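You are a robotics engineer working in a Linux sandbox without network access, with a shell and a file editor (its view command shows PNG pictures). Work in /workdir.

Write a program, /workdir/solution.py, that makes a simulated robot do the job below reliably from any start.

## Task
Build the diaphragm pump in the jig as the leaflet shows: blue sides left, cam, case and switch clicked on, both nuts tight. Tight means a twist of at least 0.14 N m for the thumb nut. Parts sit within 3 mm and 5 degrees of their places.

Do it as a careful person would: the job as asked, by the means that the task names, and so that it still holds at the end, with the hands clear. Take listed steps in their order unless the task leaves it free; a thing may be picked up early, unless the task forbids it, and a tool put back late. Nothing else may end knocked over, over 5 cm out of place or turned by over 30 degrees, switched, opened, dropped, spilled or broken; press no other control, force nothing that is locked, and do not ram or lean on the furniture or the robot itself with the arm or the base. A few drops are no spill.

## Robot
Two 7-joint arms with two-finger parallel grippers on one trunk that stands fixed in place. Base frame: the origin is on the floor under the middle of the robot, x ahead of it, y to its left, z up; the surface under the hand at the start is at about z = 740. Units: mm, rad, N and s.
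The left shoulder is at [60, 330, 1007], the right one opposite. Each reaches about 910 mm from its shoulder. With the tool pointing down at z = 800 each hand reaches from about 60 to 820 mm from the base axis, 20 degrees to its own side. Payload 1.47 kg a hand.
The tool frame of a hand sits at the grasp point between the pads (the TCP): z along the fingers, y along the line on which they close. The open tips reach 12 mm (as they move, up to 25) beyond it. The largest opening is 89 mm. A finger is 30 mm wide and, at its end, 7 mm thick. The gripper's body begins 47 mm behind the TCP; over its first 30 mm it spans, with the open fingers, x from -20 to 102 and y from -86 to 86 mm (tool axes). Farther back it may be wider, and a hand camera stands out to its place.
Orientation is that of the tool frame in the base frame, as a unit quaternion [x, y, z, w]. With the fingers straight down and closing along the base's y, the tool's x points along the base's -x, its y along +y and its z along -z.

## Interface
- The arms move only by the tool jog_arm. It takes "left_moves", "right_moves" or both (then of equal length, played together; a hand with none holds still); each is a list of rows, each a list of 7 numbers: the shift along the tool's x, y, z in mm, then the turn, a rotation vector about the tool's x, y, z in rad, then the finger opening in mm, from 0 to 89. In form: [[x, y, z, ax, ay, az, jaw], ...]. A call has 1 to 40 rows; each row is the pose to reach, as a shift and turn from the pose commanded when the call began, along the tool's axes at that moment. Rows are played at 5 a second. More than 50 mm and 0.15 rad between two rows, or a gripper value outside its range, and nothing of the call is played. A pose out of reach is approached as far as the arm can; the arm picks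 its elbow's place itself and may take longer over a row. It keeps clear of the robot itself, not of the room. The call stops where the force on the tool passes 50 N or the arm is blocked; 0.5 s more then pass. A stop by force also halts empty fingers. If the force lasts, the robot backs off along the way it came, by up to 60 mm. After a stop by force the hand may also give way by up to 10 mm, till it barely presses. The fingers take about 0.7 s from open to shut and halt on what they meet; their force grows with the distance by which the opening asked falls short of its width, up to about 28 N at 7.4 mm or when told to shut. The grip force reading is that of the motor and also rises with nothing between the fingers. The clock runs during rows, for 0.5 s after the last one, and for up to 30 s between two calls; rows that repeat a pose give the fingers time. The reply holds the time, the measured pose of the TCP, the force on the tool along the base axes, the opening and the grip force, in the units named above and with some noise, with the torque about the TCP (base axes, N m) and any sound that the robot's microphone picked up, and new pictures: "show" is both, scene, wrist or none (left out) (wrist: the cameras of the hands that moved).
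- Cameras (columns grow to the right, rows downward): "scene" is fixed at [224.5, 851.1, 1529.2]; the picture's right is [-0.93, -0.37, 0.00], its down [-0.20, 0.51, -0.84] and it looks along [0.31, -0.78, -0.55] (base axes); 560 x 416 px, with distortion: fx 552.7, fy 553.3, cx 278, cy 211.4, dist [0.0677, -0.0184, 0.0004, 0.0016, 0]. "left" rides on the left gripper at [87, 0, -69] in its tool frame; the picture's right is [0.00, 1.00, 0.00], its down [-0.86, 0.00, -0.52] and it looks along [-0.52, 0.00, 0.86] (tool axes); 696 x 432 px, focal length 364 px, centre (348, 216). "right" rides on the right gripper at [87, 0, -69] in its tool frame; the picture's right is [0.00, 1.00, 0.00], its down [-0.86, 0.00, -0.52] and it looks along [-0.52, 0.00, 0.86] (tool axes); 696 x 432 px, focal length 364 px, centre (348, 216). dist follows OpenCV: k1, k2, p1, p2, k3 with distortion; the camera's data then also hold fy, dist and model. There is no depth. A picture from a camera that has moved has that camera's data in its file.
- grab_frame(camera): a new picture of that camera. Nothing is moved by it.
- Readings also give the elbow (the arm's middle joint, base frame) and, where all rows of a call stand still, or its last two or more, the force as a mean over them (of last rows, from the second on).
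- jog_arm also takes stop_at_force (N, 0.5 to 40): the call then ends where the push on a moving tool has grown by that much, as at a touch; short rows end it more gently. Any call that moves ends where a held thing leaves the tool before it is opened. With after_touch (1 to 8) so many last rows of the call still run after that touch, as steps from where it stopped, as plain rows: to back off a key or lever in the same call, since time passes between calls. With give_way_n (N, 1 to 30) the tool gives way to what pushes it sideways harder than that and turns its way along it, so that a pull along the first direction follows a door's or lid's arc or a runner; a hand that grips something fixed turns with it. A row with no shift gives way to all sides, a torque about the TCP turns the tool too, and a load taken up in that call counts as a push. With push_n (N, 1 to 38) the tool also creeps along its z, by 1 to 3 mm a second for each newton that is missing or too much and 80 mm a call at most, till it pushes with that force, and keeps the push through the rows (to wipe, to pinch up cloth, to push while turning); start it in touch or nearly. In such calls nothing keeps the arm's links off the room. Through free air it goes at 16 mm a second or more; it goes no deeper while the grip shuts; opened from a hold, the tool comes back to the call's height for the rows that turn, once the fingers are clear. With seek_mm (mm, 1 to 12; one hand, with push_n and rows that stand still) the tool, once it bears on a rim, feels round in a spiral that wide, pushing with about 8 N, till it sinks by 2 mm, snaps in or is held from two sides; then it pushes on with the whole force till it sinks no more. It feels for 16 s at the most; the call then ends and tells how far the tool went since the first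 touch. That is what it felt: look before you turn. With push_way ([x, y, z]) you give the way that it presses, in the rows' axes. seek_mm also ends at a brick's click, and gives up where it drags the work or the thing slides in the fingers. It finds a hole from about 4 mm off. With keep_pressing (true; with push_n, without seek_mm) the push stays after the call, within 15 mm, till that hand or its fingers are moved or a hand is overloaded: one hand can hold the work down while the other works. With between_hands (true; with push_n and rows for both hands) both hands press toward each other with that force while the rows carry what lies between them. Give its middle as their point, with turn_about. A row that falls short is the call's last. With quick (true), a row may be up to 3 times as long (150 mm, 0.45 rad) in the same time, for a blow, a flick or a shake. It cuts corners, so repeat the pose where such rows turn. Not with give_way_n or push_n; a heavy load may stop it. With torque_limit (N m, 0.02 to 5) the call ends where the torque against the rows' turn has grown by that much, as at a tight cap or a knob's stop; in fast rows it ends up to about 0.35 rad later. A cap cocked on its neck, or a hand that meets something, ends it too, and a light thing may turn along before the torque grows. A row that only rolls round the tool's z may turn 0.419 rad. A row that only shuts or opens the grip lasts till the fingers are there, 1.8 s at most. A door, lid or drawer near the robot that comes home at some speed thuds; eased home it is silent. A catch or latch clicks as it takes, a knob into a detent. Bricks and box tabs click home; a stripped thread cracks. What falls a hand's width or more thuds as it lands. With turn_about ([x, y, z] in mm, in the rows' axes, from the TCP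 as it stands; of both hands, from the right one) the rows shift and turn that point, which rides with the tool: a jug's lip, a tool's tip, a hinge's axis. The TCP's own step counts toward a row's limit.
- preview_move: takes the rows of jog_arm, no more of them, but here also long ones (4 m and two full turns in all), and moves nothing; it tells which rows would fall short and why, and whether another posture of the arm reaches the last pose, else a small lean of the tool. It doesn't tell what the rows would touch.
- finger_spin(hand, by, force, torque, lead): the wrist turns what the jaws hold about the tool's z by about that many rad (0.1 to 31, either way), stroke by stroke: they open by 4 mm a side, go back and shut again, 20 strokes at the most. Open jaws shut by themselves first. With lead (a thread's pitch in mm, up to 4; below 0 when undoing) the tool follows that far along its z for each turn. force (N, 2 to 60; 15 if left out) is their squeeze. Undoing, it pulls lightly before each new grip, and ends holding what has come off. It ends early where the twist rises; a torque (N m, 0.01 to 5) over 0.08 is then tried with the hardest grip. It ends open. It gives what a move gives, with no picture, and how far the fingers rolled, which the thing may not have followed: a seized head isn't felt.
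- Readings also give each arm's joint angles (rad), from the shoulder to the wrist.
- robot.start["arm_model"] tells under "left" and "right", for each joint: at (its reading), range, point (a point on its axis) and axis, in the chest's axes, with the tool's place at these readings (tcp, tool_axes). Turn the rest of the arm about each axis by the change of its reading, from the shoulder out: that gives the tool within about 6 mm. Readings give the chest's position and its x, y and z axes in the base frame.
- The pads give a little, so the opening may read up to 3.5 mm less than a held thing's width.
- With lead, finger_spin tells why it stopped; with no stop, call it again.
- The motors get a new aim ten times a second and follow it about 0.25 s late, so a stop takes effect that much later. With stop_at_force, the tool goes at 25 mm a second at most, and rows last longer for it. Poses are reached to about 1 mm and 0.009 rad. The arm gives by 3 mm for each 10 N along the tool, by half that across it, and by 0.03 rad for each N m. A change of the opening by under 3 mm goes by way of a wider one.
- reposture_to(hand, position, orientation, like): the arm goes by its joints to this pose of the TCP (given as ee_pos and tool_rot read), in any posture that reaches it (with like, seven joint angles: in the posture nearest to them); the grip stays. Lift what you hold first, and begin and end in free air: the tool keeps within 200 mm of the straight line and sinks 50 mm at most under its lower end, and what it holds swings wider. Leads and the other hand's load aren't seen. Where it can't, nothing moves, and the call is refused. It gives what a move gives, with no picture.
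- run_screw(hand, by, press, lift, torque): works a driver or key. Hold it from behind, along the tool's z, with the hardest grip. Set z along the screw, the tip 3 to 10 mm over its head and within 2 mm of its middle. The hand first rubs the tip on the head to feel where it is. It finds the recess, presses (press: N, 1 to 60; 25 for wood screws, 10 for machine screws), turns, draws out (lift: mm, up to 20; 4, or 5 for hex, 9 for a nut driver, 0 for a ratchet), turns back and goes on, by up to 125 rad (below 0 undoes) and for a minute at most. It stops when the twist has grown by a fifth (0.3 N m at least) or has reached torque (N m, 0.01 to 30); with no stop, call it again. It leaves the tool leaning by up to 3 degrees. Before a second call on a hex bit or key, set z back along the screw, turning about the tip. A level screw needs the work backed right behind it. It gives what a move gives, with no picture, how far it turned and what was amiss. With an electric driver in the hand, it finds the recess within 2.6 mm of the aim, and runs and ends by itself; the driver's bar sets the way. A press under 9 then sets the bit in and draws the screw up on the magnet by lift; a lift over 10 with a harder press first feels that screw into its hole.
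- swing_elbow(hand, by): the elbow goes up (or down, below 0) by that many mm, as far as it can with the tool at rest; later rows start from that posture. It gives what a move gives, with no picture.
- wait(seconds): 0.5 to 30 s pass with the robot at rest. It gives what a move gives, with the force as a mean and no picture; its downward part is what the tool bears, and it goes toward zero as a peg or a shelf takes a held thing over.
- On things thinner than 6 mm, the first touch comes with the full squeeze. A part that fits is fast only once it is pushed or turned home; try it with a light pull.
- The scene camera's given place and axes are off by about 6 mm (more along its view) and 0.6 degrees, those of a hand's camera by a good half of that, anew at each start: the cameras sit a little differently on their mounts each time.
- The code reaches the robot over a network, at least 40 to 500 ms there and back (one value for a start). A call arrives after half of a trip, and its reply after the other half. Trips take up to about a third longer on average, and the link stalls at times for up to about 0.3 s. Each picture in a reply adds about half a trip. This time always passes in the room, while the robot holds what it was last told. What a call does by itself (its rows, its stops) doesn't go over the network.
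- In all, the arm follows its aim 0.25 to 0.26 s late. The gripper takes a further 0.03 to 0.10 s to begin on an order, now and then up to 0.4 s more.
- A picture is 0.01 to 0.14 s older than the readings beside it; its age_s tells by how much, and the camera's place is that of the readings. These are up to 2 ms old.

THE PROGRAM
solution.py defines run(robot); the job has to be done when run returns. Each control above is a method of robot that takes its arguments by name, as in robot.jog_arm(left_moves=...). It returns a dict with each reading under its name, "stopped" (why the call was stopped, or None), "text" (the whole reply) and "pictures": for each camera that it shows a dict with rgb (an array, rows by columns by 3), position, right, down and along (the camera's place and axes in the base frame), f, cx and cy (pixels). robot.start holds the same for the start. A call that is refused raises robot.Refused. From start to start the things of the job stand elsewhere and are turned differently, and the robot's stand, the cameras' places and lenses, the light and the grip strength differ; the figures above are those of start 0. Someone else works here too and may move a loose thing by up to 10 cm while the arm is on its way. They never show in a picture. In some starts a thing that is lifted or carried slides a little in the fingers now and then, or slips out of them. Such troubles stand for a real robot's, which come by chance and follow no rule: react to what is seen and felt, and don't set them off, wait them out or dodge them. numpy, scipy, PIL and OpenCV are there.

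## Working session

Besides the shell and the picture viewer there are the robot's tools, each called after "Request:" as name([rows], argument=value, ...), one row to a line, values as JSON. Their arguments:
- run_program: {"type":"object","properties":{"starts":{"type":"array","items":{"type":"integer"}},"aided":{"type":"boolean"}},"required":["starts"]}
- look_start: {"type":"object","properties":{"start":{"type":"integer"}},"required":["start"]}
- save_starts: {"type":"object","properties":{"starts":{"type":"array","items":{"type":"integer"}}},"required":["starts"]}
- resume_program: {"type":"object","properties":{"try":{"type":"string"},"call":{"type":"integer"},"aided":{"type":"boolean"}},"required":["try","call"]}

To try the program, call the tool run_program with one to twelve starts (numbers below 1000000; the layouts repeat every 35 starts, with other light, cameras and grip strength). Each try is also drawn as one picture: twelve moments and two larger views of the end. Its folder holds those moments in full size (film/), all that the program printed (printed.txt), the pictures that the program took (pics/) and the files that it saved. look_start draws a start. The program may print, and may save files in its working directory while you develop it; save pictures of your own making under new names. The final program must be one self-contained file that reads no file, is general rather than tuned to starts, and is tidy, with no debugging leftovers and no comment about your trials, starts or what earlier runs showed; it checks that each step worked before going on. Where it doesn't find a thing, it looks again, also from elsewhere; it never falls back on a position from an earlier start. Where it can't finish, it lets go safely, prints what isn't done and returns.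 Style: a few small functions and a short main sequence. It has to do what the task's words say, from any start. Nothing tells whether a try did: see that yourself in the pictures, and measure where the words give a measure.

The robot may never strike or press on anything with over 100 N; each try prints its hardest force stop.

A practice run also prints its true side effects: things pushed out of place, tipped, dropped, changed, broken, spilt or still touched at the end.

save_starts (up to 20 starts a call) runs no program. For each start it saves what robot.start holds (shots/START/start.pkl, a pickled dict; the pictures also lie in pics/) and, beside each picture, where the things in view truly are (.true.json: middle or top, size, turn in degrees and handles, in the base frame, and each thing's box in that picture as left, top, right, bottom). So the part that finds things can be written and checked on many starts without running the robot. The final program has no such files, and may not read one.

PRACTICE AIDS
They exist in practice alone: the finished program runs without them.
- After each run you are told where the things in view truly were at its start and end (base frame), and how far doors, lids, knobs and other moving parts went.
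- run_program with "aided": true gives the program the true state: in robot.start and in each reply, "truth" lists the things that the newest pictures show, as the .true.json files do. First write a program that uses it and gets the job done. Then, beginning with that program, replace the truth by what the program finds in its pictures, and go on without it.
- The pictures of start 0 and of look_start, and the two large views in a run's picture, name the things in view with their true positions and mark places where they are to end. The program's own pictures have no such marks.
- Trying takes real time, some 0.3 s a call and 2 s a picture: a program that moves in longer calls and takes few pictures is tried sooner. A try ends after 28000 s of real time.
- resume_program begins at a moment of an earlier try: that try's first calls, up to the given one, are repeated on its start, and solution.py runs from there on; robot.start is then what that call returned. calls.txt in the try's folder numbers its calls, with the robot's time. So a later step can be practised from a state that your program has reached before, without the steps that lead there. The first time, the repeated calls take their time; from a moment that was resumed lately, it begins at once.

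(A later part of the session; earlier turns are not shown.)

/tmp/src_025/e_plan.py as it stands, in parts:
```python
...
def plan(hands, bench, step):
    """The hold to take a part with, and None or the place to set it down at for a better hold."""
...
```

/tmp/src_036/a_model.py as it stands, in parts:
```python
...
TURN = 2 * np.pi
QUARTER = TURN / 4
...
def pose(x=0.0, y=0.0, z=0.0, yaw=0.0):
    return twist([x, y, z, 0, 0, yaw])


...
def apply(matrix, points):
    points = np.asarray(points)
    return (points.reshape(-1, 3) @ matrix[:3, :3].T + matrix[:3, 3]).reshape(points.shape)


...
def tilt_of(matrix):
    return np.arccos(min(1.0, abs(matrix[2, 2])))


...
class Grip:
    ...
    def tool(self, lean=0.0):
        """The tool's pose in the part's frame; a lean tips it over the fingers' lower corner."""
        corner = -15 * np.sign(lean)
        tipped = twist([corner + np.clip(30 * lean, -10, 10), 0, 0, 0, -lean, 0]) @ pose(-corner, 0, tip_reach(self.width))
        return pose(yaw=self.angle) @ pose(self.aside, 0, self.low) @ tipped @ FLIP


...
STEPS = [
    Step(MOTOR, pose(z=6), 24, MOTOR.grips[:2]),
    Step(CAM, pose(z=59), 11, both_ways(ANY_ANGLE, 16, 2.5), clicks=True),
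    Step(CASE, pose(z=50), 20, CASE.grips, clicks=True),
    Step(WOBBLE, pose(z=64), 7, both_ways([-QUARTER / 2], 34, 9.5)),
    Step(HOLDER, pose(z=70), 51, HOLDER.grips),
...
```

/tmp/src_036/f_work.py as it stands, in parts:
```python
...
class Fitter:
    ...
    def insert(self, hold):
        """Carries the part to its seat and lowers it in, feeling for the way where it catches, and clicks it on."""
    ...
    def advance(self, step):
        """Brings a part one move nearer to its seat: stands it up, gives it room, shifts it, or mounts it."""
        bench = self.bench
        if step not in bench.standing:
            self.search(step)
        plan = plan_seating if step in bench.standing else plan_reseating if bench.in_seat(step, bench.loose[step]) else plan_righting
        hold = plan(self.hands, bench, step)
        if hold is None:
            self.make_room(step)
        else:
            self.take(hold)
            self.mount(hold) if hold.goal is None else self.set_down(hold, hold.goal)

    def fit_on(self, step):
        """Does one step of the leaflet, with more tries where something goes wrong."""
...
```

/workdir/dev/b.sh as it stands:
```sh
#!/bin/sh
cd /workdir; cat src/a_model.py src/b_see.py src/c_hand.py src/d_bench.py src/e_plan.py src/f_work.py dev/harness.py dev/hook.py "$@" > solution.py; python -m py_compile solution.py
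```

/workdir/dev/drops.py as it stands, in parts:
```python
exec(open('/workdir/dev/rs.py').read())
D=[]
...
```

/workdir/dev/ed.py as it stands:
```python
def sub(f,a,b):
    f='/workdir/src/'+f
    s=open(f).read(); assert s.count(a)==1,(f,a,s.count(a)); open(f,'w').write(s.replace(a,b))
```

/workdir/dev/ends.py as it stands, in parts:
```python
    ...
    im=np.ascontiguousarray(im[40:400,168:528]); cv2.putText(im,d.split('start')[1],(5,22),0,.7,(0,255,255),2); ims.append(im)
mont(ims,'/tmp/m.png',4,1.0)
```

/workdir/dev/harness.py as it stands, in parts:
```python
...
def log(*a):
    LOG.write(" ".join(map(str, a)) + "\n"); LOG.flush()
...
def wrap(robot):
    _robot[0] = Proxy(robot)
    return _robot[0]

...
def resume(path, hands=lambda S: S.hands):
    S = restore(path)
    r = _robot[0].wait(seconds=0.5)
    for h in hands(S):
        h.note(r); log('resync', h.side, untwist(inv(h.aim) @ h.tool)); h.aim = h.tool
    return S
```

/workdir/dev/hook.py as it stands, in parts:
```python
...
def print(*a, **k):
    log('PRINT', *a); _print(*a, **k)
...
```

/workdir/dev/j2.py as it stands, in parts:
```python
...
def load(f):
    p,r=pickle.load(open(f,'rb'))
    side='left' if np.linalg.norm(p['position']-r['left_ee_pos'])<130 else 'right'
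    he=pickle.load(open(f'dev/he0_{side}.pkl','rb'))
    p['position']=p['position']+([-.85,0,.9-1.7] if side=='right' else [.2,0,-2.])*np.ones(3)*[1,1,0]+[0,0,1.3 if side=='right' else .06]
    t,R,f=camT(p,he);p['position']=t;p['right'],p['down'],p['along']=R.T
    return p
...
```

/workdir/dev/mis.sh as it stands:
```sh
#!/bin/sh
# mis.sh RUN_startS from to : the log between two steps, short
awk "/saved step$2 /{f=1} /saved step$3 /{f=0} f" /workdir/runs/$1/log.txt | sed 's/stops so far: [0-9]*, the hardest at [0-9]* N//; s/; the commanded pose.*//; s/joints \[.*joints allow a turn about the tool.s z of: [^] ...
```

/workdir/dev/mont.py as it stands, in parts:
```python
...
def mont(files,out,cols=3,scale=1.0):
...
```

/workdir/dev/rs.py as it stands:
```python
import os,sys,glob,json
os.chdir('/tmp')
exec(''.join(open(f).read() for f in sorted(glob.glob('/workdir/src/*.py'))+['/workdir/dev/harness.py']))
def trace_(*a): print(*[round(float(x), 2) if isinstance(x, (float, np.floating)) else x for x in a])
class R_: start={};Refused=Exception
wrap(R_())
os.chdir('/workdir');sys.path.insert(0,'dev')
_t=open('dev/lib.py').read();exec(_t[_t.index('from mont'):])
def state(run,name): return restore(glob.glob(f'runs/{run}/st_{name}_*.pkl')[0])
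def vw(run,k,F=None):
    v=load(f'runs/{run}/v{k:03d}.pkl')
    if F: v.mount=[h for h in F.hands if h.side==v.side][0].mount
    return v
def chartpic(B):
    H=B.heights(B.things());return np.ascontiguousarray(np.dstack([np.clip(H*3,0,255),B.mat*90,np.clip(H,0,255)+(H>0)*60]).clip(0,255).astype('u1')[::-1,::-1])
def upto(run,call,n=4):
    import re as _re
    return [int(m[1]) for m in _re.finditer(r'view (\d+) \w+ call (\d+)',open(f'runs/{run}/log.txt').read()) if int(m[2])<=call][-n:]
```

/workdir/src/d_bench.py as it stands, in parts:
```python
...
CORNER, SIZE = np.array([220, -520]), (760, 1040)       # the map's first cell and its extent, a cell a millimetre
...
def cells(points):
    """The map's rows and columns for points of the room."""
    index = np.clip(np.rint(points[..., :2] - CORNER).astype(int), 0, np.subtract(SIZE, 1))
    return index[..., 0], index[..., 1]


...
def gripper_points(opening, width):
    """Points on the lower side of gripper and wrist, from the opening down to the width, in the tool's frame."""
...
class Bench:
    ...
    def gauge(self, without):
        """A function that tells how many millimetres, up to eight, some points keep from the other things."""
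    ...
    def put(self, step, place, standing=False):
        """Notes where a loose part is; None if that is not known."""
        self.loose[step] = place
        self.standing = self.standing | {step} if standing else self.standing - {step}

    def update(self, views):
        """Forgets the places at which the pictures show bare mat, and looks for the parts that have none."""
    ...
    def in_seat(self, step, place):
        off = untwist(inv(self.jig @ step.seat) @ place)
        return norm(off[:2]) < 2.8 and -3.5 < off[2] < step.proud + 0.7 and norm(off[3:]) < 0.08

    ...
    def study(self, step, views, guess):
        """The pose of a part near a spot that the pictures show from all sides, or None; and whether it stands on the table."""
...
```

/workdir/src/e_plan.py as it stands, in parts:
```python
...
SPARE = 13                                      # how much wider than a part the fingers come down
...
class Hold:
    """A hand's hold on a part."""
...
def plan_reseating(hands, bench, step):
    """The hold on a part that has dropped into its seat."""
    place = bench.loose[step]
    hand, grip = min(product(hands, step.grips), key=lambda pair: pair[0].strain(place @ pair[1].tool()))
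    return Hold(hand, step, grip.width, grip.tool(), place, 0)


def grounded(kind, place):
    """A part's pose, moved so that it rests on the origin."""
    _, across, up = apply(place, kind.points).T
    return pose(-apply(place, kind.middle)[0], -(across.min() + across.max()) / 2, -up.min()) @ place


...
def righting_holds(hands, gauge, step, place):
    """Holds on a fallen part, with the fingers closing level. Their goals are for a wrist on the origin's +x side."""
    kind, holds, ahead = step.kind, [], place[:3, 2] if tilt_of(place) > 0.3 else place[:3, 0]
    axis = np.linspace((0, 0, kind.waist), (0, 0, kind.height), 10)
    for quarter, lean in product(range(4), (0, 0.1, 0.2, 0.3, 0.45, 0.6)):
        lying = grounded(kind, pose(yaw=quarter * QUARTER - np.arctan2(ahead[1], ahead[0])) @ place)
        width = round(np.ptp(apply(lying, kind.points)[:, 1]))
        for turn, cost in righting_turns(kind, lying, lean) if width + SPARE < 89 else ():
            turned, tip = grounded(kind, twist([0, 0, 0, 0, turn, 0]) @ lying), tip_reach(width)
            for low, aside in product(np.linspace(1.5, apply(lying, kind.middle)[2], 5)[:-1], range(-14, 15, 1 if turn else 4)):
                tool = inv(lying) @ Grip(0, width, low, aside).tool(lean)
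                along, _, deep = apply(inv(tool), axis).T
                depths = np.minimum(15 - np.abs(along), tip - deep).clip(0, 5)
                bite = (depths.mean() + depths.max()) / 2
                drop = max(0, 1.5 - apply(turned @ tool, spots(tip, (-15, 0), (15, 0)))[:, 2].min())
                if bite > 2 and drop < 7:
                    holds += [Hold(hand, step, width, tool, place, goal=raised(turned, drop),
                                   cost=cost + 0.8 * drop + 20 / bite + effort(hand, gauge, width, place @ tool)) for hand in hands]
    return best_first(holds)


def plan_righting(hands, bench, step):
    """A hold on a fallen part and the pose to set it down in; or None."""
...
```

```bash
cd /workdir && sh dev/mis.sh 036_start53 3 4 200 | head -40; echo ======; sh dev/mis.sh 036_start55 3 4 200 | head -30; echo =====;  sh dev/mis.sh 036_start62 0 1 200 | head -30
```

```text
== saved step3 at call 249
[249] plan wobble plate right [ 522.47 -164.06   -0.39] roll 1.52 lean 0.0 cost 0.49 goal False
[252] hover [ 0.15  0.37 -0.03  0.    0.   -0.  ] [0.71, 0.75]
[257] taken [ 0.36 -0.1   0.01 -0.   -0.    0.  ] 0.77 34.0
FORCED DROP at [609.  -74.4 849.5] row 10 of 14
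TRAVEL FAILED right goal [609.84 -75.04 850.38] roll 1.2061708555461883 tilt 0.0028691411781553776 at [608.8 -75.1 850.1] 1.208089820004619 0.002828984017953289 
PRINT Mishap: the right hand was stopped on its way.
   TRUTH {'name': 'wobble plate', 'centre': [610.0, -73.0, 814.0], 'size': [34.0, 34.0, 17.0], 'yaw': -163.0, 'tilt': 17, 'foot_top_z': [800.0, 828.0]}
[272] inspect [ 0.53  1.38  0.78 -0.51  3.11  0.47] 0.33
[272] blot [612.  -72.  810.3] 0.34
[272] blot [582. -34. 750.] 0.1
[272] blot [ 630. -120.  750.] 0.08
[272] study fallen [609.73 -75.38 806.27] [-0.    0.3   0.95] 0.58 True
[272] study exact [609.81 -75.03 806.72] [-0.02  0.31  0.95] 0.62
PRINT Mishap: there is no room to take hold of the wobble plate.
[285] inspect [ 0.4   1.35  1.14 -0.59  4.46  0.47] 0.32
[285] blot [612.  -72.  810.3] 0.17
[285] blot [582. -34. 750.] 0.09
[285] study fallen [610.   -74.6  806.37] [-0.04  0.24  0.97] 0.58 True
[285] study exact [609.69 -75.   806.84] [-0.02  0.31  0.95] 0.57
PRINT Mishap: there is no room to take hold of the wobble plate.
[298] inspect [-0.28  1.04  1.04 -1.99  6.03  0.47] 0.32
[298] blot [582. -34. 750.] 0.1
[298] blot [612.  -72.  810.3] 0.08
[298] study fallen [601.44 -50.92 761.3 ] [-0.57  0.81 -0.15] 0.12 True
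PRINT Mishap: there is no room to take hold of the wobble plate.
[311] inspect [ 0.06  1.37  0.78 -1.11  4.03  0.47] 0.31
[317] blot [ 656. -104.  740.] 0.17
[317] blot [576. -92. 740.] 0.16
[329] inspect [-0.84  1.15  0.84  0.83  2.89  0.47] 0.3
[342] inspect [ 1.53  0.85  0.5  -0.15 -3.97  0.47] 0.32
[342] blot [ 542. -122.  740.] 0.1
[342] study fallen [ 584.15 -104.04  764.02] [-0.76 -0.65  0.06] -0.14 True
[348] blot [578. -22. 746.] 0.24
[348] blot [ 588. -154.  740.] 0.21
[348] blot [ 616.  -128.   746.1] 0.08
[360] inspect [ 1.17  1.41  3.37 -2.7   5.3   0.47] 0.36
[360] blot [564. -52. 740.] 0.08
[360] study fallen [597.5  -57.96 761.54] [-0.53  0.79 -0.3 ] 0.13 True
PRINT Mishap: there is no room to take hold of the wobble plate.
======
== saved step3 at call 176
[176] plan wobble plate left [533.17 205.8   -1.18] roll 1.43 lean 0.0 cost 0.83 goal False
[179] hover [-0.11  0.13 -0.03 -0.   -0.   -0.  ] [0.81, 0.81]
[184] taken [-0.16  0.66  0.17  0.01  0.01  0.  ] 0.86 33.1
   #185 t377 jog_arm left {} pos [648.2  89.  905.6] F [-0.1 -0.4  1. ] T [ 0.03 -0.02  0.  ] w 38.6 g 0.0 | heard: thud
FORCED DROP at [648.2  89.  905.6] row 15 of 24
TRAVEL FAILED left goal [660.5   74.88 849.13] roll 2.760668848963787 tilt 0.0037825666408760968 at [647.8  88.6 905.5] 2.6334343060852636 0.0019998423517442066 
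PRINT Mishap: the left hand was stopped on its way.
[198] inspect [ 0.45  0.93 -7.74 -7.23  4.79  0.56] 0.28
[204] blot [554. 306. 740.] 0.41
[216] study upright [551.19 317.3  740.02   0.     0.    -0.  ] 0.39
[216] blot [552. 316. 740.] 0.54
[216] study fallen [551.63 318.56 741.03] [-0.04 -0.08  1.  ] 0.84 False
[216] plan diaphragm holder left [614.36 259.47   2.  ] roll 2.13 lean 0.0 cost 0.32 goal (array([380.04,  15.  , 740.  ]), np.float64(1.0))
[219] hover [-0.06 -0.12  0.06 -0.   -0.   -0.01] [0.85, 0.87]
[225] taken [ 0.52  0.5   0.18  0.   -0.   -0.  ] 0.91 52.0
   #227 t479 jog_arm left {'stop_at_force': 3} pos [380.6  14.2 766.2] F [-0.6  0.5  0.1] T [ 0.05 -0.01 -0.02] w 52.0 g 27.4 | stopped in row 7 (left hand): the force on the tool changed by as much a
PRINT Mishap: there is no room to take hold of the wobble plate.
[237] blot [546. 304. 740.] 0.21
[249] study upright [554.47 318.94 740.02   0.     0.     0.  ] 0.25
[249] blot [552. 316. 740.] 0.27
[249] study fallen [550.79 319.07 741.59] [ 0.04 -0.13  0.99] 0.85 False
PRINT Mishap: there is no room to take hold of the wobble plate.
[255] blot [550. 316. 740.] 0.12
[267] study upright [551.12 317.2  740.02  -0.    -0.     0.  ] 0.41
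[267] blot [552. 316. 740.] 0.13
[267] study fallen [551.34 318.88 741.21] [-0.01 -0.1   0.99] 0.84 False
PRINT Mishap: there is no room to take hold of the wobble plate.
[349] study upright [551.28 317.33 740.02   0.     0.     0.  ] 0.36
PRINT Mishap: there is no room to take hold of the wobble plate.
=====
== saved step0 at call 89
[90] plan motor left [645.82 150.35  -0.76] roll 1.11 lean 0.0 cost 0.73 goal False
[93] hover [-0.29 -0.3   0.03  0.    0.    0.  ] [0.76, 0.76]
[99] taken [-0.46  0.23  0.17  0.   -0.   -0.  ] 0.52 30.1
FORCED DROP at [610.9  28.3 876.7] row 11 of 18
TRAVEL FAILED left goal [610.28  25.74 829.73] roll 2.0765608832262137 tilt 0.005094167818496874 at [611.   28.4 876.7] 2.0560546405004096 0.008241332453048818 
PRINT Mishap: the left hand was stopped on its way.
[114] inspect [-0.48 -1.49  3.3  -5.74 -3.11 -6.05] 0.13
[114] blot [632.  70. 750.] 0.1
[114] blot [566.  22. 740.] 0.09
[114] study fallen [612.93  47.   767.04] [ 0.03 -0.08  1.  ] 0.0 True
[114] study exact [613.42  41.17 770.51] [-0.01 -0.01  1.  ] 0.41
[114] plan motor left [612.93  47.    -1.62] roll 1.99 lean 0.0 cost 30.11 goal (array([428.01, -34.66, 741.52]), np.float64(1.0))
PRINT Mishap: the fingers missed the motor.
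[134] inspect [ 0.61  1.84 -0.54 -3.29  0.19 -0.95] 0.15
[134] blot [634.  84. 740.] 0.12
[134] study fallen [611.44  60.85 766.02] [ 0.11 -0.37  0.92] -0.05 True
[134] study exact [612.    54.78 767.25] [ 0.08 -0.26  0.96] 0.2
[149] inspect [-1.6  -0.76  2.37 -4.61  1.54 -0.37] 0.14
[149] blot [632.  70. 750.] 0.11
[149] blot [568.  22. 740.] 0.09
[149] study fallen [608.84  40.34 764.93] [0.15 0.15 0.98] -0.03 True
[149] study exact [606.63  47.89 767.91] [ 0.18 -0.11  0.98] 0.21
[155] blot [648.  62. 740.] 0.24
[155] blot [824. 158. 740.] 0.17
[155] blot [790. 140. 740.] 0.09
[167] inspect [-0.53  3.49  1.67  4.61  2.6   9.76] 0.14
[167] blot [614.  86. 740.] 0.14
[167] study fallen [609.2   31.15 757.95] [-0.   1.   0.1] -0.16 True
[180] blot [824. 158. 740.] 0.17
```

```bash
cd /workdir && export OMP_NUM_THREADS=1 OPENBLAS_NUM_THREADS=1 && sh dev/mis.sh 036_start47 2 3 200 | head -30; cat > /tmp/t1.py <<'E'
exec(open('/workdir/dev/rs.py').read())
import pickle
cases=[('036_start53',3,272),('036_start55',3,216),('036_start47',2,340),('036_start62',0,114)]
ims=[]
for run,k,call in cases:
    F=state(run,f'step{k}');B=F.bench;step=STEPS[k]
    vs=[vw(run,i,F) for i in upto(run,call)]
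    B.put(step,None)
    guess={'036_start53':B.pump@step.seat,'036_start55':pose(554,306,740),'036_start47':pose(640,40,740),'036_start62':B.pump@step.seat}[run]
    B.update(vs)
    place,standing=B.study(step,vs,guess)
    print(run,None if place is None else (place[:3,3],place[:3,2]),standing)
    pickle.dump((place,standing),open(f'/tmp/pl_{run}.pkl','wb'))
    B.put(step,place,standing)
    c=chartpic(B); r,q=cells(place[:3,3]); r=SIZE[0]-1-r;q=SIZE[1]-1-q
    ims.append(cv2.resize(np.ascontiguousarray(c[max(0,r-108):r+108,max(0,q-174):q+174]),(696,432)))
    ims.append(vs[0].rgb[...,::-1].copy())
mont(ims,'/tmp/m.png',2,1.0)
E
python /tmp/t1.py
```

```text
== saved step2 at call 284
[285] plan crank case left [599.83 143.83   0.11] roll 2.01 lean 0.0 cost 0.82 goal False
[290] hover [-0.28 -0.14 -0.08 -0.   -0.    0.  ] [0.66, 0.78]
[296] taken [-0.54 -0.46 -0.3  -0.01 -0.    0.01] 0.92 52.1
FORCED DROP at [610.3 -24.3 847.1] row 8 of 12
TRAVEL FAILED left goal [610.63 -24.61 846.4 ] roll 2.1391324817760955 tilt 0.0018135988458193944 at [610.4 -23.9 847.1] 2.1448272918974602 0.008001157584594501 
PRINT Mishap: the left hand was stopped on its way.
   TRUTH {'name': 'crank case', 'centre': [633.0, 50.0, 761.0], 'size': [52.0, 52.0, 71.0], 'yaw': 81.0, 'tilt': 123, 'foot_top_z': [711.0, 811.0]}
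[312] inspect [ 0.22  2.52 -2.15 -3.1   3.42 -3.32] 0.16
[312] blot [636.  18. 750.] 0.28
[312] study fallen [655.23  29.67 780.08] [-0.66  0.55 -0.52] 0.56 True
[312] plan valve plate left [681.59  88.91  -0.7 ] roll 1.24 lean 0.15 cost 1.33 goal (array([ 390.16, -124.74,  740.  ]), np.float64(1.0))
[317] hover [ 0.41  1.38 -0.03 -0.   -0.   -0.03] [0.8, 0.75]
[323] taken [-0.46 -0.67 -0.15 -0.   -0.   -0.  ] 0.65 52.2
   #325 t883 jog_arm left {'stop_at_force': 3} pos [ 389.9 -126.2  768. ] F [-0.3 -0.4  1.2] T [-0.06  0.    0.02] w 52.2 g 27.5 | stopped in row 7 (left hand): the force on the tool changed by as muc
[340] blot [646.  30. 740.] 0.38
[340] study fallen [655.59  29.59 780.6 ] [-0.65  0.53 -0.54] 0.59 True
PRINT Mishap: there is no room to take hold of the crank case.
[346] blot [650.  38. 740.] 0.22
[358] blot [646.  30. 740.] 0.19
[358] study fallen [642.92  41.37 768.35] [ 0.65 -0.52  0.55] 0.64 True
[358] study exact [642.74  41.78 768.56] [ 0.66 -0.52  0.55] 0.44
[358] plan pump head left [523.12  79.82  -0.06] roll 2.0 lean 0.0 cost 0.28 goal (array([350.16,  55.26, 740.  ]), np.float64(1.0))
[361] hover [ 0.62 -0.66 -0.08 -0.   -0.   -0.  ] [0.8, 0.74]
[366] taken [-0.54 -0.39 -0.18 -0.   -0.01  0.  ] 0.96 52.0
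   #369 t1005 jog_arm left {'stop_at_force': 3} pos [351.1  53.4 766.2] F [0.  0.3 1.2] T [-0.04 -0.02  0.05] w 52.0 g 28.0 | stopped in row 7 (left hand): the force on the tool changed by as much as 
[384] blot [646.  30. 740.] 0.19
[384] study fallen [655.44  30.05 779.63] [-0.67  0.54 -0.51] 0.58 True
PRINT Mishap: there is no room to take hold of the crank case.
[390] blot [650.  38. 740.] 0.11
inspect [ 0.53  1.38  0.78 -0.51  3.11  0.47] 0.33
blot [612.  -72.  810.3] 0.34
blot [582. -34. 750.] 0.1
blot [ 630. -120.  750.] 0.08
study fallen [609.73 -75.38 806.27] [-0.    0.3   0.95] 0.58 True
study exact [609.81 -75.03 806.72] [-0.02  0.31  0.95] 0.62
036_start53 (array([609.81, -75.03, 806.72]), array([-0.02,  0.31,  0.95])) False
study upright [551.19 317.3  740.02   0.     0.    -0.  ] 0.39
blot [552. 316. 740.] 0.54
study fallen [551.63 318.56 741.03] [-0.04 -0.08  1.  ] 0.84 False
036_start55 (array([551.19, 317.3 , 740.  ]), array([0., 0., 1.])) True
blot [646.  30. 740.] 0.38
study fallen [655.59  29.59 780.6 ] [-0.65  0.53 -0.54] 0.59 True
036_start47 (array([655.59,  29.59, 780.6 ]), array([-0.65,  0.53, -0.54])) False
inspect [-0.48 -1.49  3.3  -5.74 -3.11 -6.05] 0.13
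blot [632.  70. 750.] 0.1
blot [566.  22. 740.] 0.09
study fallen [612.93  47.   767.04] [ 0.03 -0.08  1.  ] 0.0 True
study exact [613.42  41.17 770.51] [-0.01 -0.01  1.  ] 0.41
036_start62 (array([613.42,  41.17, 770.51]), array([-0.01, -0.01,  1.  ])) False
```

View /tmp/m.png

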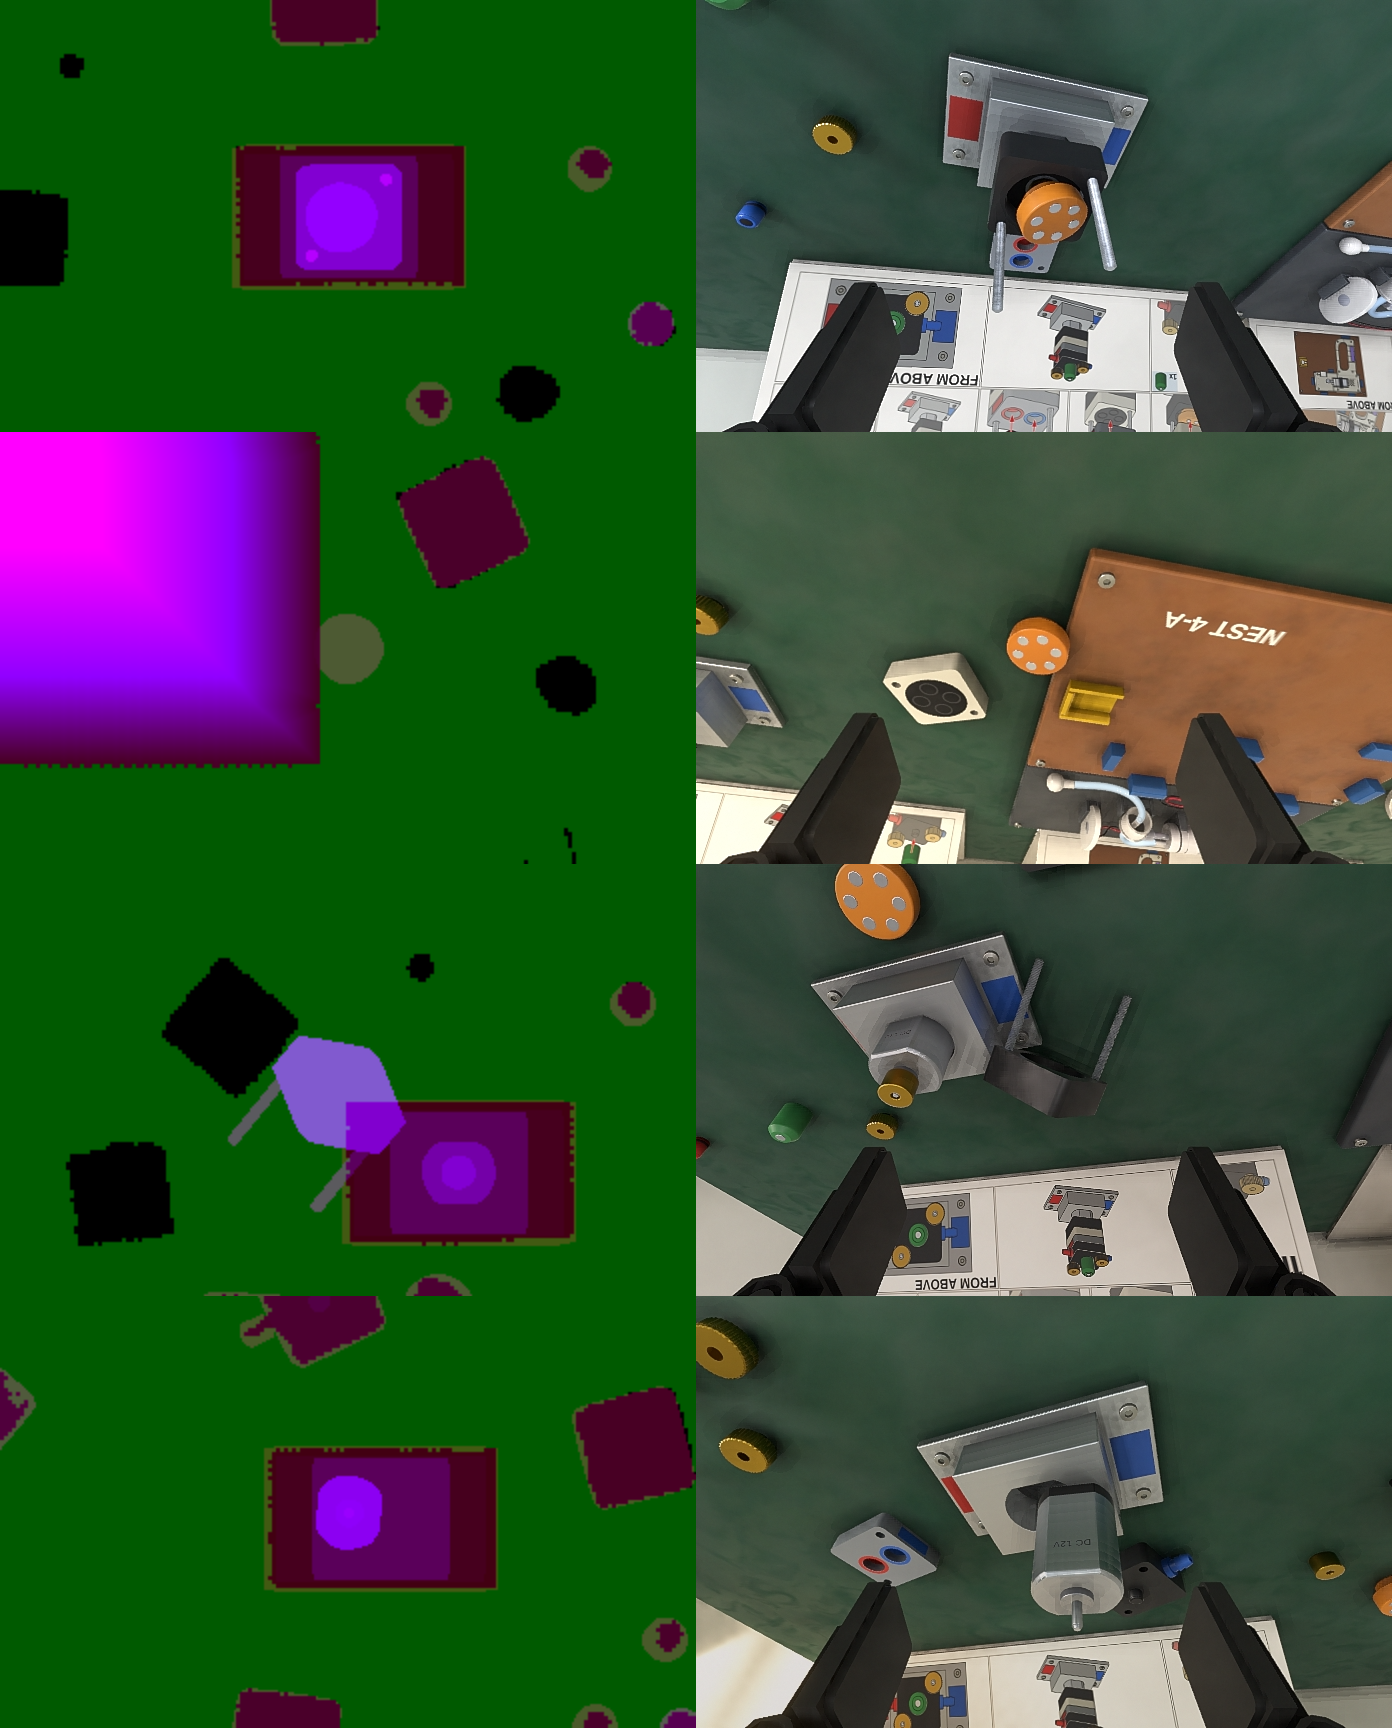

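```bash
cd /workdir && export OMP_NUM_THREADS=1 OPENBLAS_NUM_THREADS=1 && cat > /tmp/t2.py <<'E'
exec(open('/workdir/dev/rs.py').read())
import pickle,time
cases=[('036_start53',3,272),('036_start55',3,216),('036_start47',2,340),('036_start62',0,114)]
for run,k,call in cases:
    F=state(run,f'step{k}');B=F.bench;step=STEPS[k]
    place,standing=pickle.load(open(f'/tmp/pl_{run}.pkl','rb'))
    B.put(step,place,standing)
    if '47' in run:
        B.put(STEPS[5],pose(390,-125,740),True);B.put(STEPS[8],pose(350,55,740),True)
    g=B.gauge(step)
    t=time.time()
    hs=righting_holds(F.hands,g,step,place)
    print(run,len(hs),[(h.hand.side,h.width,round(h.cost,1),round(h.goal[2,2],2)) for h in hs[:3]],time.time()-t)
    hs=righting_holds(F.hands,lambda p:8,step,place)
    print('  no obstacles',len(hs),[(h.hand.side,h.width,round(h.cost,1),round(h.goal[2,2],2),g(apply(place@h.tool,gripper_points(h.width+SPARE,h.width)))) for h in hs[:3]], max([g(apply(place@h.tool,gripper_points(h.width+SPARE,h.width))) for h in hs],default=None))
    kind=step.kind;ahead=place[:3, 2] if tilt_of(place) > 0.3 else place[:3, 0]
    print('  widths',[round(np.ptp(apply(grounded(kind, pose(yaw=q * QUARTER/2 - np.arctan2(ahead[1], ahead[0])) @ place), kind.points)[:, 1])) for q in range(8)], tilt_of(place)); print(place)
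    h=plan_righting(F.hands,B,step); print('  plan',h and (h.hand.side,h.cost))
E
python /tmp/t2.py
```

```text
036_start53 0 [] 0.747736930847168
  no obstacles 1170 [('right', 34, np.float64(4.5), np.float64(1.0), np.int64(0)), ('right', 34, np.float64(4.5), np.float64(1.0), np.int64(0)), ('right', 34, np.float64(4.5), np.float64(1.0), np.int64(0))] 1
  widths [34, 35, 35, 35, 34, 35, 35, 35] 0.3179945481892115
[[ -0.89   0.46  -0.02 609.81]
 [ -0.44  -0.84   0.31 -75.03]
 [  0.13   0.29   0.95 806.72]
 [  0.     0.     0.     1.  ]]
  plan None
036_start55 36 [('left', 34, np.float64(29.2), np.float64(1.0)), ('left', 34, np.float64(29.3), np.float64(1.0)), ('left', 34, np.float64(29.6), np.float64(1.0))] 0.19515490531921387
  no obstacles 354 [('left', 34, np.float64(29.2), np.float64(1.0), np.int64(0)), ('left', 34, np.float64(29.2), np.float64(1.0), np.int64(0)), ('left', 34, np.float64(29.2), np.float64(1.0), np.int64(0))] 8
  widths [34, 34, 34, 34, 34, 34, 34, 34] 0.0
[[  1.     0.     0.   551.19]
 [ -0.     1.     0.   317.3 ]
 [  0.     0.     1.   740.  ]
 [  0.     0.     0.     1.  ]]
  plan ('left', np.float64(29.205525841910287))
036_start47 0 [] 0.336611270904541
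  no obstacles 493 [('right', 68, np.float64(8.1), np.float64(0.83), np.int64(0)), ('right', 68, np.float64(8.1), np.float64(0.83), np.int64(0)), ('right', 68, np.float64(8.1), np.float64(0.83), np.int64(0))] 0
  widths [68, 88, 80, 88, 68, 88, 80, 88] 0.9993295197177291
[[ -0.74   0.15  -0.65 655.59]
 [ -0.31   0.79   0.53  29.59]
 [  0.59   0.6   -0.54 780.6 ]
 [  0.     0.     0.     1.  ]]
  plan None
036_start62 599 [('left', 36, np.float64(30.1), np.float64(1.0)), ('left', 36, np.float64(30.1), np.float64(1.0)), ('left', 36, np.float64(30.1), np.float64(1.0))] 0.34236621856689453
  no obstacles 805 [('left', 36, np.float64(29.6), np.float64(1.0), np.int64(1)), ('left', 36, np.float64(29.6), np.float64(1.0), np.int64(1)), ('left', 36, np.float64(29.6), np.float64(1.0), np.int64(1))] 8
  widths [36, 36, 30, 36, 36, 36, 30, 36] 0.010445371475239475
[[ -0.06   1.    -0.01 613.42]
 [ -1.    -0.06  -0.01  41.17]
 [ -0.01   0.01   1.   770.51]
 [  0.     0.     0.     1.  ]]
  plan ('left', np.float64(30.060876533163125))
```

```bash
cd /workdir && export OMP_NUM_THREADS=1 OPENBLAS_NUM_THREADS=1 && python - <<'E'
import sys; sys.path.insert(0,'dev')
from ed import sub
sub('e_plan.py',"""    for quarter, lean in product(range(4), (0, 0.1, 0.2, 0.3, 0.45, 0.6)):
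        lying = grounded(kind, pose(yaw=quarter * QUARTER - np.arctan2(ahead[1], ahead[0])) @ place)
""","""    sides = 4 if kind.symmetry or tilt_of(place) > 0.5 else 16
    for side, lean in product(range(sides), (0, 0.1, 0.2, 0.3, 0.45, 0.6)):
        lying = grounded(kind, pose(yaw=TURN * side / sides - np.arctan2(ahead[1], ahead[0])) @ place)
""")
sub('f_work.py',"""        plan = plan_seating if step in bench.standing else plan_reseating if bench.in_seat(step, bench.loose[step]) else plan_righting
        hold = plan(self.hands, bench, step)
        if hold is None:
""","""        plan = plan_seating if step in bench.standing else plan_reseating
        hold = plan(self.hands, bench, step) or plan_righting(self.hands, bench, step)
        if hold is None:
""")
sub('e_plan.py','''    """The hold on a part that has dropped into its seat."""
''','''    """The hold on a part that has dropped into its seat; None if it has not."""
''')
sub('e_plan.py',"    return Hold(hand, step, grip.width, grip.tool(), place, 0)\n","    return Hold(hand, step, grip.width, grip.tool(), place, 0) if bench.in_seat(step, place) else None\n")
E
python /tmp/t2.py 2>&1 | grep -E "^036|plan"; ls dev; grep -n "FORCED DROP" -A3 runs/036_start51/log.txt | tail -8 | cut -c1-200; ls runs/036_start51 | grep st_
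```

```text
036_start53 189 [('right', 35, np.float64(33.4), np.float64(0.95)), ('right', 35, np.float64(33.4), np.float64(0.95)), ('right', 35, np.float64(33.4), np.float64(0.95))] 1.7942585945129395
  plan ('right', np.float64(33.425488618524675))
036_start55 36 [('left', 34, np.float64(29.2), np.float64(1.0)), ('left', 34, np.float64(29.3), np.float64(1.0)), ('left', 34, np.float64(29.6), np.float64(1.0))] 1.0754857063293457
  plan ('left', np.float64(29.205525841910287))
036_start47 0 [] 0.2861759662628174
  plan None
036_start62 599 [('left', 36, np.float64(30.1), np.float64(1.0)), ('left', 36, np.float64(30.1), np.float64(1.0)), ('left', 36, np.float64(30.1), np.float64(1.0))] 0.45911216735839844
  plan ('left', np.float64(30.060876533163125))
b.sh
base.py
c1.py
cal7.pkl
calset.py
drops.py
ed.py
edge.py
ends.py
est.py
fallen_eval.py
harness.py
he0_left.pkl
he0_right.pkl
hook.py
j1.py
j2.py
lg.sh
lib.py
logv.py
mis.sh
mont.py
motorset.py
mv.py
nuts.py
rs.py
sm.sh
t1.py
t2.py
t3.py
t4.py
t5.py
t6.py
t7.py
t8.py
t9.py
v1.py
v2.py
v3.py
v4.py
v5.py
v6.py
vc.py
x0.py
x1.py
x_cam.py
x_drop.py
x_flip.py
x_lean.py
x_nut.py
x_right.py
x_seat.py
x_slip.py
xlib.py
414-TRAVEL FAILED right goal [641.18  -4.81 898.14] roll 1.3068772907691866 tilt 0.0069212059624637065 at [557.8   4.8 906.4] 1.395813019943832 0.0020007187206705444 joints [-0.37, 1.337, 1.442, 1.852
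415-PRINT Mishap: the right hand was stopped on its way.
416-   view 151 left call 727
--
499:FORCED DROP at [668.8 -47.9 909.9] row 8 of 14
500-TRAVEL FAILED right goal [677.95 -43.71 898.05] roll 1.2674013491063643 tilt 0.006592675079164655 at [668.3 -46.2 909.7] 1.281516385551738 0.0063250276066982485 joints [-0.656, 1.414, 1.501, 1.908
501-PRINT Mishap: the right hand was stopped on its way.
502-   TRUTH {'name': 'thumb nut', 'centre': [556.0, -197.0, 747.0], 'size': [22.0, 22.0, 14.0], 'yaw': -144.0, 'tilt': 180, 'foot_top_z': [740.0, 754.0]}
st_step0_86.pkl
st_step10_835.pkl
st_step1_130.pkl
st_step2_196.pkl
st_step3_289.pkl
st_step4_350.pkl
st_step5_502.pkl
st_step6_527.pkl
st_step7_602.pkl
st_step8_679.pkl
st_step9_713.pkl
```

```bash
cd /workdir && export OMP_NUM_THREADS=1 OPENBLAS_NUM_THREADS=1 && for s in 51 53 55 62; do echo == $s; grep -n "FORCED DROP" -A4 runs/036_start$s/log.txt | grep -E "FORCED|view" | tail -3 | cut -c1-120; done; sed -n '845,856p' runs/036_start51/calls.txt | cut -c1-150; sed -n '257,263p' runs/036_start53/calls.txt | cut -c1-150;  sed -n '184,189p' runs/036_start55/calls.txt | cut -c1-150;  sed -n '99,104p' runs/036_start62/calls.txt | cut -c1-150; grep -l "resume(" dev/*.py; tail -20 dev/x_nut.py
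```

```text
== 51
417-   view 152 left call 730
499:FORCED DROP at [668.8 -47.9 909.9] row 8 of 14
503-   view 164 right call 848
== 53
41-   view 29 right call 100
142:FORCED DROP at [609.  -74.4 849.5] row 10 of 14
146-   view 64 right call 263
== 55
101:FORCED DROP at [648.2  89.  905.6] row 15 of 24
104-   view 46 left call 189
105-   view 47 left call 192
== 62
37:FORCED DROP at [610.9  28.3 876.7] row 11 of 18
40-   view 29 left call 105
41-   view 30 left call 108
845 2284.8 s jog_arm
846 2289.0 s jog_arm
847 2290.4 s wait
848 2290.7 s grab_frame
849 2296.1 s jog_arm
850 2297.5 s wait
851 2297.8 s grab_frame
852 2303.0 s jog_arm
853 2304.3 s wait
854 2304.7 s grab_frame
855 2309.9 s jog_arm
856 2311.2 s wait
257 637.1 s grab_frame
258 640.7 s jog_arm
259 642.5 s jog_arm
260 643.8 s jog_arm
261 648.0 s jog_arm
262 649.2 s wait
263 649.5 s grab_frame
184 372.7 s grab_frame
185 377.2 s jog_arm
186 378.9 s jog_arm
187 386.6 s jog_arm
188 387.7 s wait
189 387.9 s grab_frame
99 211.9 s grab_frame
100 215.6 s jog_arm
101 217.2 s jog_arm
102 218.0 s jog_arm
103 224.3 s jog_arm
104 225.4 s wait
dev/harness.py
dev/x1.py
dev/x_lean.py

_wring = Fitter.wring
def _nuts(hand):
    r = hand.robot.grab_frame(camera=hand.side); t = r.get('truth') or []; t = t['things'] if isinstance(t, dict) else t
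    log('   NUTS', [(x['centre'], x['yaw']) for x in t if x['name'] == 'thumb nut' and x['centre'][2] > 800])
def _wring2(self, hold, limit):
    if limit < 0.2: _nuts(hold.hand)
    r = _wring(self, hold, limit); _nuts(hold.hand); return r
Fitter.wring = _wring2
_fit4 = Fitter.fit_on
def _fit5(self, step):
    if step.kind is SWITCH:
        for st in STEPS[9:11]:
            log('   RECHECK'); h = Hold(self.busy, st, 22, None, None, 0)
            self.wring(h, 0.14); self.busy.rise(70)
    _fit4(self, step)
Fitter.fit_on = _fit5
```

```bash
cd /workdir && cat > dev/x_resume.py <<'E'

# ---- dev only: go on from a saved state just after a forced drop
import glob
CASES = {2284.8: ('036_start51', 10, 1), 643.8: ('036_start53', 3, 1), 378.9: ('036_start55', 3, 0), 218.0: ('036_start62', 0, 0)}
def run(robot):
    wrap(robot)
    name, k, side = CASES[min(CASES, key=lambda t: abs(t - robot.start['time_s']))]
    try:
        F = resume(glob.glob(f'/workdir/runs/{name}/st_step{k}_*.pkl')[0])
        F.busy, F.hold = F.hands[side], None
        F.bench.put(STEPS[k], None)
        for step in STEPS[k:k + 2]: F.fit_on(step)
    except Exception:
        log(traceback.format_exc()); raise
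E
sh dev/b.sh dev/x_resume.py; sed -n '843,846p' runs/036_start51/calls.txt
```

```text
843 2279.6 s grab_frame
844 2282.9 s jog_arm
845 2284.8 s jog_arm
846 2289.0 s jog_arm
```

Request:
resume_program(try="036_start53", call=260)

```text
start 53: the program ran to its end; ended at 835 s after 86 calls; force stops 0; side effects: none; picture: runs/037_start53/film.png
truly, at the start (base frame, mm): large motor middle [676.0, 110.0, 772.0], turned -170.0 degrees; wobble plate middle [523.0, -163.0, 748.0], turned -178.0 degrees; diaphragm holder middle [385.0, 11.0, 747.0], turned 93.0 degrees; valve plate middle [723.0, -63.0, 746.0], turned -178.0 degrees; blue inlet valve middle [719.0, -264.0, 748.0], turned -148.0 degrees; red outlet valve middle [572.0, -333.0, 748.0], turned 33.0 degrees; pump head middle [437.0, -227.0, 751.0], turned -138.0 degrees; brass cam middle [685.0, 63.0, 745.0], turned -3.0 degrees; crank case middle [600.0, 91.0, 775.0], turned 177.0 degrees; thumb nut middle [517.0, -115.0, 747.0], turned 112.0 degrees; thumb nut middle [635.0, -196.0, 747.0], turned 71.0 degrees; pressure switch middle [557.0, -226.0, 753.0], turned 145.0 degrees; piped intake weight middle [657.0, 214.0, 757.0], turned 90.0 degrees; short intake tube middle [662.0, 265.0, 760.0]; piped bottle collar middle [693.0, 292.0, 770.0], turned -90.0 degrees; leaded lamp plate middle [717.0, 255.0, 770.0], turned -90.0 degrees
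truly, at the end (base frame, mm): large motor middle [610.0, -75.0, 778.0], turned -90.0 degrees; wobble plate middle [610.0, -74.0, 813.0], turned 95.0 degrees; diaphragm holder middle [610.0, -76.0, 817.0], turned 90.0 degrees; valve plate middle [723.0, -63.0, 746.0], turned -178.0 degrees; blue inlet valve middle [719.0, -264.0, 748.0], turned -148.0 degrees; red outlet valve middle [572.0, -333.0, 748.0], turned 33.0 degrees; pump head middle [437.0, -227.0, 751.0], turned -138.0 degrees; brass cam middle [610.0, -75.0, 805.0], turned -20.0 degrees; crank case middle [610.0, -75.0, 826.0], turned 90.0 degrees; thumb nut middle [517.0, -115.0, 747.0], turned 112.0 degrees; thumb nut middle [635.0, -196.0, 747.0], turned 71.0 degrees; pressure switch middle [557.0, -226.0, 753.0], turned 145.0 degrees; pump leaflet middle [869.0, -40.0, 873.0], turned -88.0 degrees; pump clamp middle [495.0, 540.0, 752.0], turned -90.0 degrees; piped intake weight middle [657.0, 214.0, 757.0], turned 90.0 degrees; leaded battery cell middle [667.0, 388.0, 765.0], turned -180.0 degrees
```

Request:
resume_program(try="036_start55", call=186)

```text
start 55: the program ran to its end; ended at 605 s after 101 calls; force stops 0; side effects: none; picture: runs/038_start55/film.png
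truly, at the start (base frame, mm): large motor middle [448.0, 217.0, 772.0], turned -168.0 degrees; wobble plate middle [533.0, 206.0, 748.0], turned 12.0 degrees; diaphragm holder middle [614.0, 260.0, 747.0], turned 25.0 degrees; valve plate middle [766.0, -173.0, 746.0], turned 162.0 degrees; blue inlet valve middle [611.0, -41.0, 748.0], turned -76.0 degrees; red outlet valve middle [760.0, 28.0, 748.0], turned 134.0 degrees; pump head middle [511.0, 21.0, 751.0], turned -111.0 degrees; brass cam middle [778.0, 160.0, 745.0], turned -153.0 degrees; crank case middle [764.0, 269.0, 775.0], turned -163.0 degrees; thumb nut middle [573.0, 130.0, 747.0], turned -179.0 degrees; thumb nut middle [743.0, -54.0, 747.0], turned 75.0 degrees; pressure switch middle [522.0, -110.0, 753.0], turned -141.0 degrees; piped intake weight middle [707.0, 364.0, 757.0], turned 90.0 degrees; short intake tube middle [712.0, 415.0, 760.0]; piped bottle collar middle [743.0, 442.0, 770.0], turned -90.0 degrees; leaded lamp plate middle [767.0, 405.0, 770.0], turned -90.0 degrees
truly, at the end (base frame, mm): large motor middle [660.0, 75.0, 778.0], turned -90.0 degrees; diaphragm holder middle [660.0, 75.0, 817.0], turned 90.0 degrees; valve plate middle [766.0, -173.0, 746.0], turned 162.0 degrees; blue inlet valve middle [611.0, -41.0, 748.0], turned -76.0 degrees; red outlet valve middle [760.0, 28.0, 748.0], turned 134.0 degrees; pump head middle [511.0, 21.0, 751.0], turned -111.0 degrees; crank case middle [660.0, 75.0, 826.0], turned 90.0 degrees; thumb nut middle [573.0, 130.0, 747.0], turned -179.0 degrees; thumb nut middle [743.0, -54.0, 747.0], turned 75.0 degrees; pressure switch middle [522.0, -110.0, 753.0], turned -141.0 degrees; pump leaflet middle [934.0, 73.0, 873.0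], turned -89.0 degrees; piped intake weight middle [707.0, 364.0, 757.0], turned 90.0 degrees; short intake tube middle [712.0, 415.0, 760.0]
```

Request:
resume_program(try="036_start62", call=102)

```text
start 62: the program ran to its end; ended at 458 s after 111 calls; force stops 0; side effects: none; picture: runs/039_start62/film.png
truly, at the start (base frame, mm): large motor middle [645.0, 150.0, 772.0], turned -133.0 degrees; wobble plate middle [773.0, 230.0, 748.0], turned -166.0 degrees; diaphragm holder middle [496.0, 73.0, 747.0], turned -7.0 degrees; valve plate middle [646.0, -101.0, 746.0], turned -76.0 degrees; blue inlet valve middle [464.0, 153.0, 748.0], turned 6.0 degrees; red outlet valve middle [537.0, -203.0, 748.0], turned 169.0 degrees; pump head middle [718.0, 56.0, 751.0], turned -64.0 degrees; brass cam middle [732.0, 178.0, 745.0], turned 76.0 degrees; crank case middle [665.0, 233.0, 775.0], turned 140.0 degrees; thumb nut middle [506.0, -82.0, 747.0], turned -8.0 degrees; thumb nut middle [550.0, -117.0, 747.0], turned 84.0 degrees; pressure switch middle [505.0, -126.0, 753.0], turned 19.0 degrees; pump clamp middle [495.0, 640.0, 752.0], turned -90.0 degrees; bare housing half middle [545.0, 705.0, 748.0], turned -90.0 degrees; leaded battery cell middle [667.0, 488.0, 765.0], turned -180.0 degrees; red cell wire middle [684.0, 472.0, 757.0]
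truly, at the end (base frame, mm): large motor middle [610.0, 26.0, 778.0], turned -89.0 degrees; wobble plate middle [773.0, 230.0, 748.0], turned -166.0 degrees; diaphragm holder middle [496.0, 73.0, 747.0], turned -7.0 degrees; blue inlet valve middle [464.0, 153.0, 748.0], turned 6.0 degrees; red outlet valve middle [537.0, -203.0, 748.0], turned 169.0 degrees; pump head middle [718.0, 56.0, 751.0], turned -64.0 degrees; brass cam middle [610.0, 26.0, 805.0], turned 66.0 degrees; crank case middle [665.0, 233.0, 775.0], turned 140.0 degrees; thumb nut middle [506.0, -82.0, 747.0], turned -8.0 degrees; thumb nut middle [550.0, -117.0, 747.0], turned 84.0 degrees; pressure switch middle [505.0, -126.0, 753.0], turned 19.0 degrees; pump leaflet middle [897.0, -55.0, 873.0], turned -90.0 degrees; piped intake weight middle [657.0, 314.0, 757.0], turned 90.0 degrees; leaded lamp plate middle [717.0, 355.0, 770.0], turned -90.0 degrees; short intake tube middle [662.0, 365.0, 760.0]; piped bottle collar middle [693.0, 392.0, 770.0], turned -90.0 degrees
Mishap: the fingers missed the cam.
```

Request:
resume_program(try="036_start51", call=845)

```text
start 51: the program ran to its end; ended at 2831 s after 165 calls; force stops 0; side effects: none; picture: runs/040_start51/film.png
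truly, at the start (base frame, mm): large motor middle [765.0, -73.0, 772.0], turned -94.0 degrees; wobble plate middle [716.0, -154.0, 748.0], turned 41.0 degrees; diaphragm holder middle [522.0, 159.0, 747.0], turned 113.0 degrees; valve plate middle [420.0, -131.0, 746.0], turned 141.0 degrees; blue inlet valve middle [530.0, -152.0, 748.0], turned -86.0 degrees; red outlet valve middle [604.0, -292.0, 748.0], turned 98.0 degrees; pump head middle [705.0, -241.0, 751.0], turned -106.0 degrees; brass cam middle [818.0, 123.0, 745.0], turned 153.0 degrees; crank case middle [680.0, 135.0, 775.0], turned -99.0 degrees; thumb nut middle [473.0, 16.0, 747.0], turned 158.0 degrees; thumb nut middle [531.0, -97.0, 747.0], turned 72.0 degrees; pressure switch middle [533.0, -35.0, 753.0], turned -74.0 degrees
truly, at the end (base frame, mm): large motor middle [660.0, -24.0, 778.0], turned -93.0 degrees; diaphragm holder middle [660.0, -24.0, 817.0], turned -93.0 degrees; valve plate middle [660.0, -24.0, 830.0], turned -93.0 degrees; blue inlet valve middle [660.0, -13.0, 838.0], turned -34.0 degrees; red outlet valve middle [659.0, -34.0, 838.0], turned 157.0 degrees; pump head middle [660.0, -24.0, 847.0], turned -93.0 degrees; brass cam middle [660.0, -24.0, 805.0], turned 110.0 degrees; crank case middle [660.0, -24.0, 826.0], turned -93.0 degrees; thumb nut middle [642.0, -4.0, 859.0], turned 84.0 degrees; thumb nut middle [678.0, -44.0, 859.0], turned 42.0 degrees; pressure switch middle [660.0, -24.0, 865.0], turned -66.0 degrees; pump leaflet middle [949.0, -25.0, 873.0], turned -90.0 degrees; piped intake weight middle [707.0, 264.0, 757.0], turned 90.0 degrees; leaded lamp plate middle [767.0, 305.0, 770.0], turned -90.0 degrees; short intake tube middle [712.0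, 315.0, 760.0]; leaded battery cell middle [717.0, 438.0, 765.0], turned -180.0 degrees
```

```bash
cd /workdir && sh dev/mis.sh 039_start62 1 2 200 | head -30; sh dev/mis.sh 040_start51 10 11 200 | grep -E "plan|study|PRINT|done" | head -30
```

```text
== saved step1 at call 151
[152] plan cam left [731.31 177.38   0.59] roll 1.6 lean 0.0 cost 1.01 goal False
[156] hover [ 0.85  0.14  0.01  0.   -0.   -0.  ] [0.81, 0.81]
PRINT Mishap: the fingers missed the cam.
[175] study upright [665.65 137.77 740.31   0.    -0.     0.  ] 0.77
[175] plan cam left [665.65 137.77   0.39] roll 1.49 lean 0.0 cost 0.62 goal False
[179] hover [ 0.22  0.13  0.01  0.   -0.    0.  ] [0.79, 0.88]
[184] taken [ 0.46 -0.07  0.04  0.   -0.   -0.  ] 0.67 14.8
[187] carried 0 0.97 14.8
   #192 t445 jog_arm left {'stop_at_force': 4} pos [609.5  25.7 826.7] F [ 0.8 -0.5 -1.1] T [-0.05 -0.05  0.  ] w 14.8 g 28.0 | heard: snap stopped in row 5 (left hand): the force on the tool changed 
[200] inspect [-0.35  0.13  0.88 -0.07 -0.09  0.  ] 0.71
== done cam, cpu 5
[866] study upright [ 555.04 -194.34  740.06    0.      0.     -0.  ] 0.18
[866] study fallen [ 555.59 -197.47  754.14] [ 0.01  0.01 -1.  ] 0.8 False
[866] plan thumb nut right [ 555.59 -197.47   -0.01] roll 1.29 lean 0.3 cost 13.17 goal (array([ 591.04, -184.68,  755.55]), np.float64(-0.16))
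[890] study upright [ 598.45 -181.74  740.06   -0.      0.      0.  ] 0.18
[890] study fallen [ 588.23 -182.03  751.13] [ 1.    0.03 -0.02] 0.69 False
[890] plan thumb nut right [ 588.23 -182.03   -0.25] roll 3.38 lean 0.2 cost 7.56 goal (array([ 597.3 , -184.76,  741.6 ]), np.float64(0.96))
[915] study upright [ 597.25 -185.21  739.86   -0.     -0.     -0.  ] 0.44
[915] plan thumb nut right [ 597.25 -185.21   -0.39] roll 1.44 lean 0.0 cost 1.13 goal False
== done thumb nut, cpu 17
```

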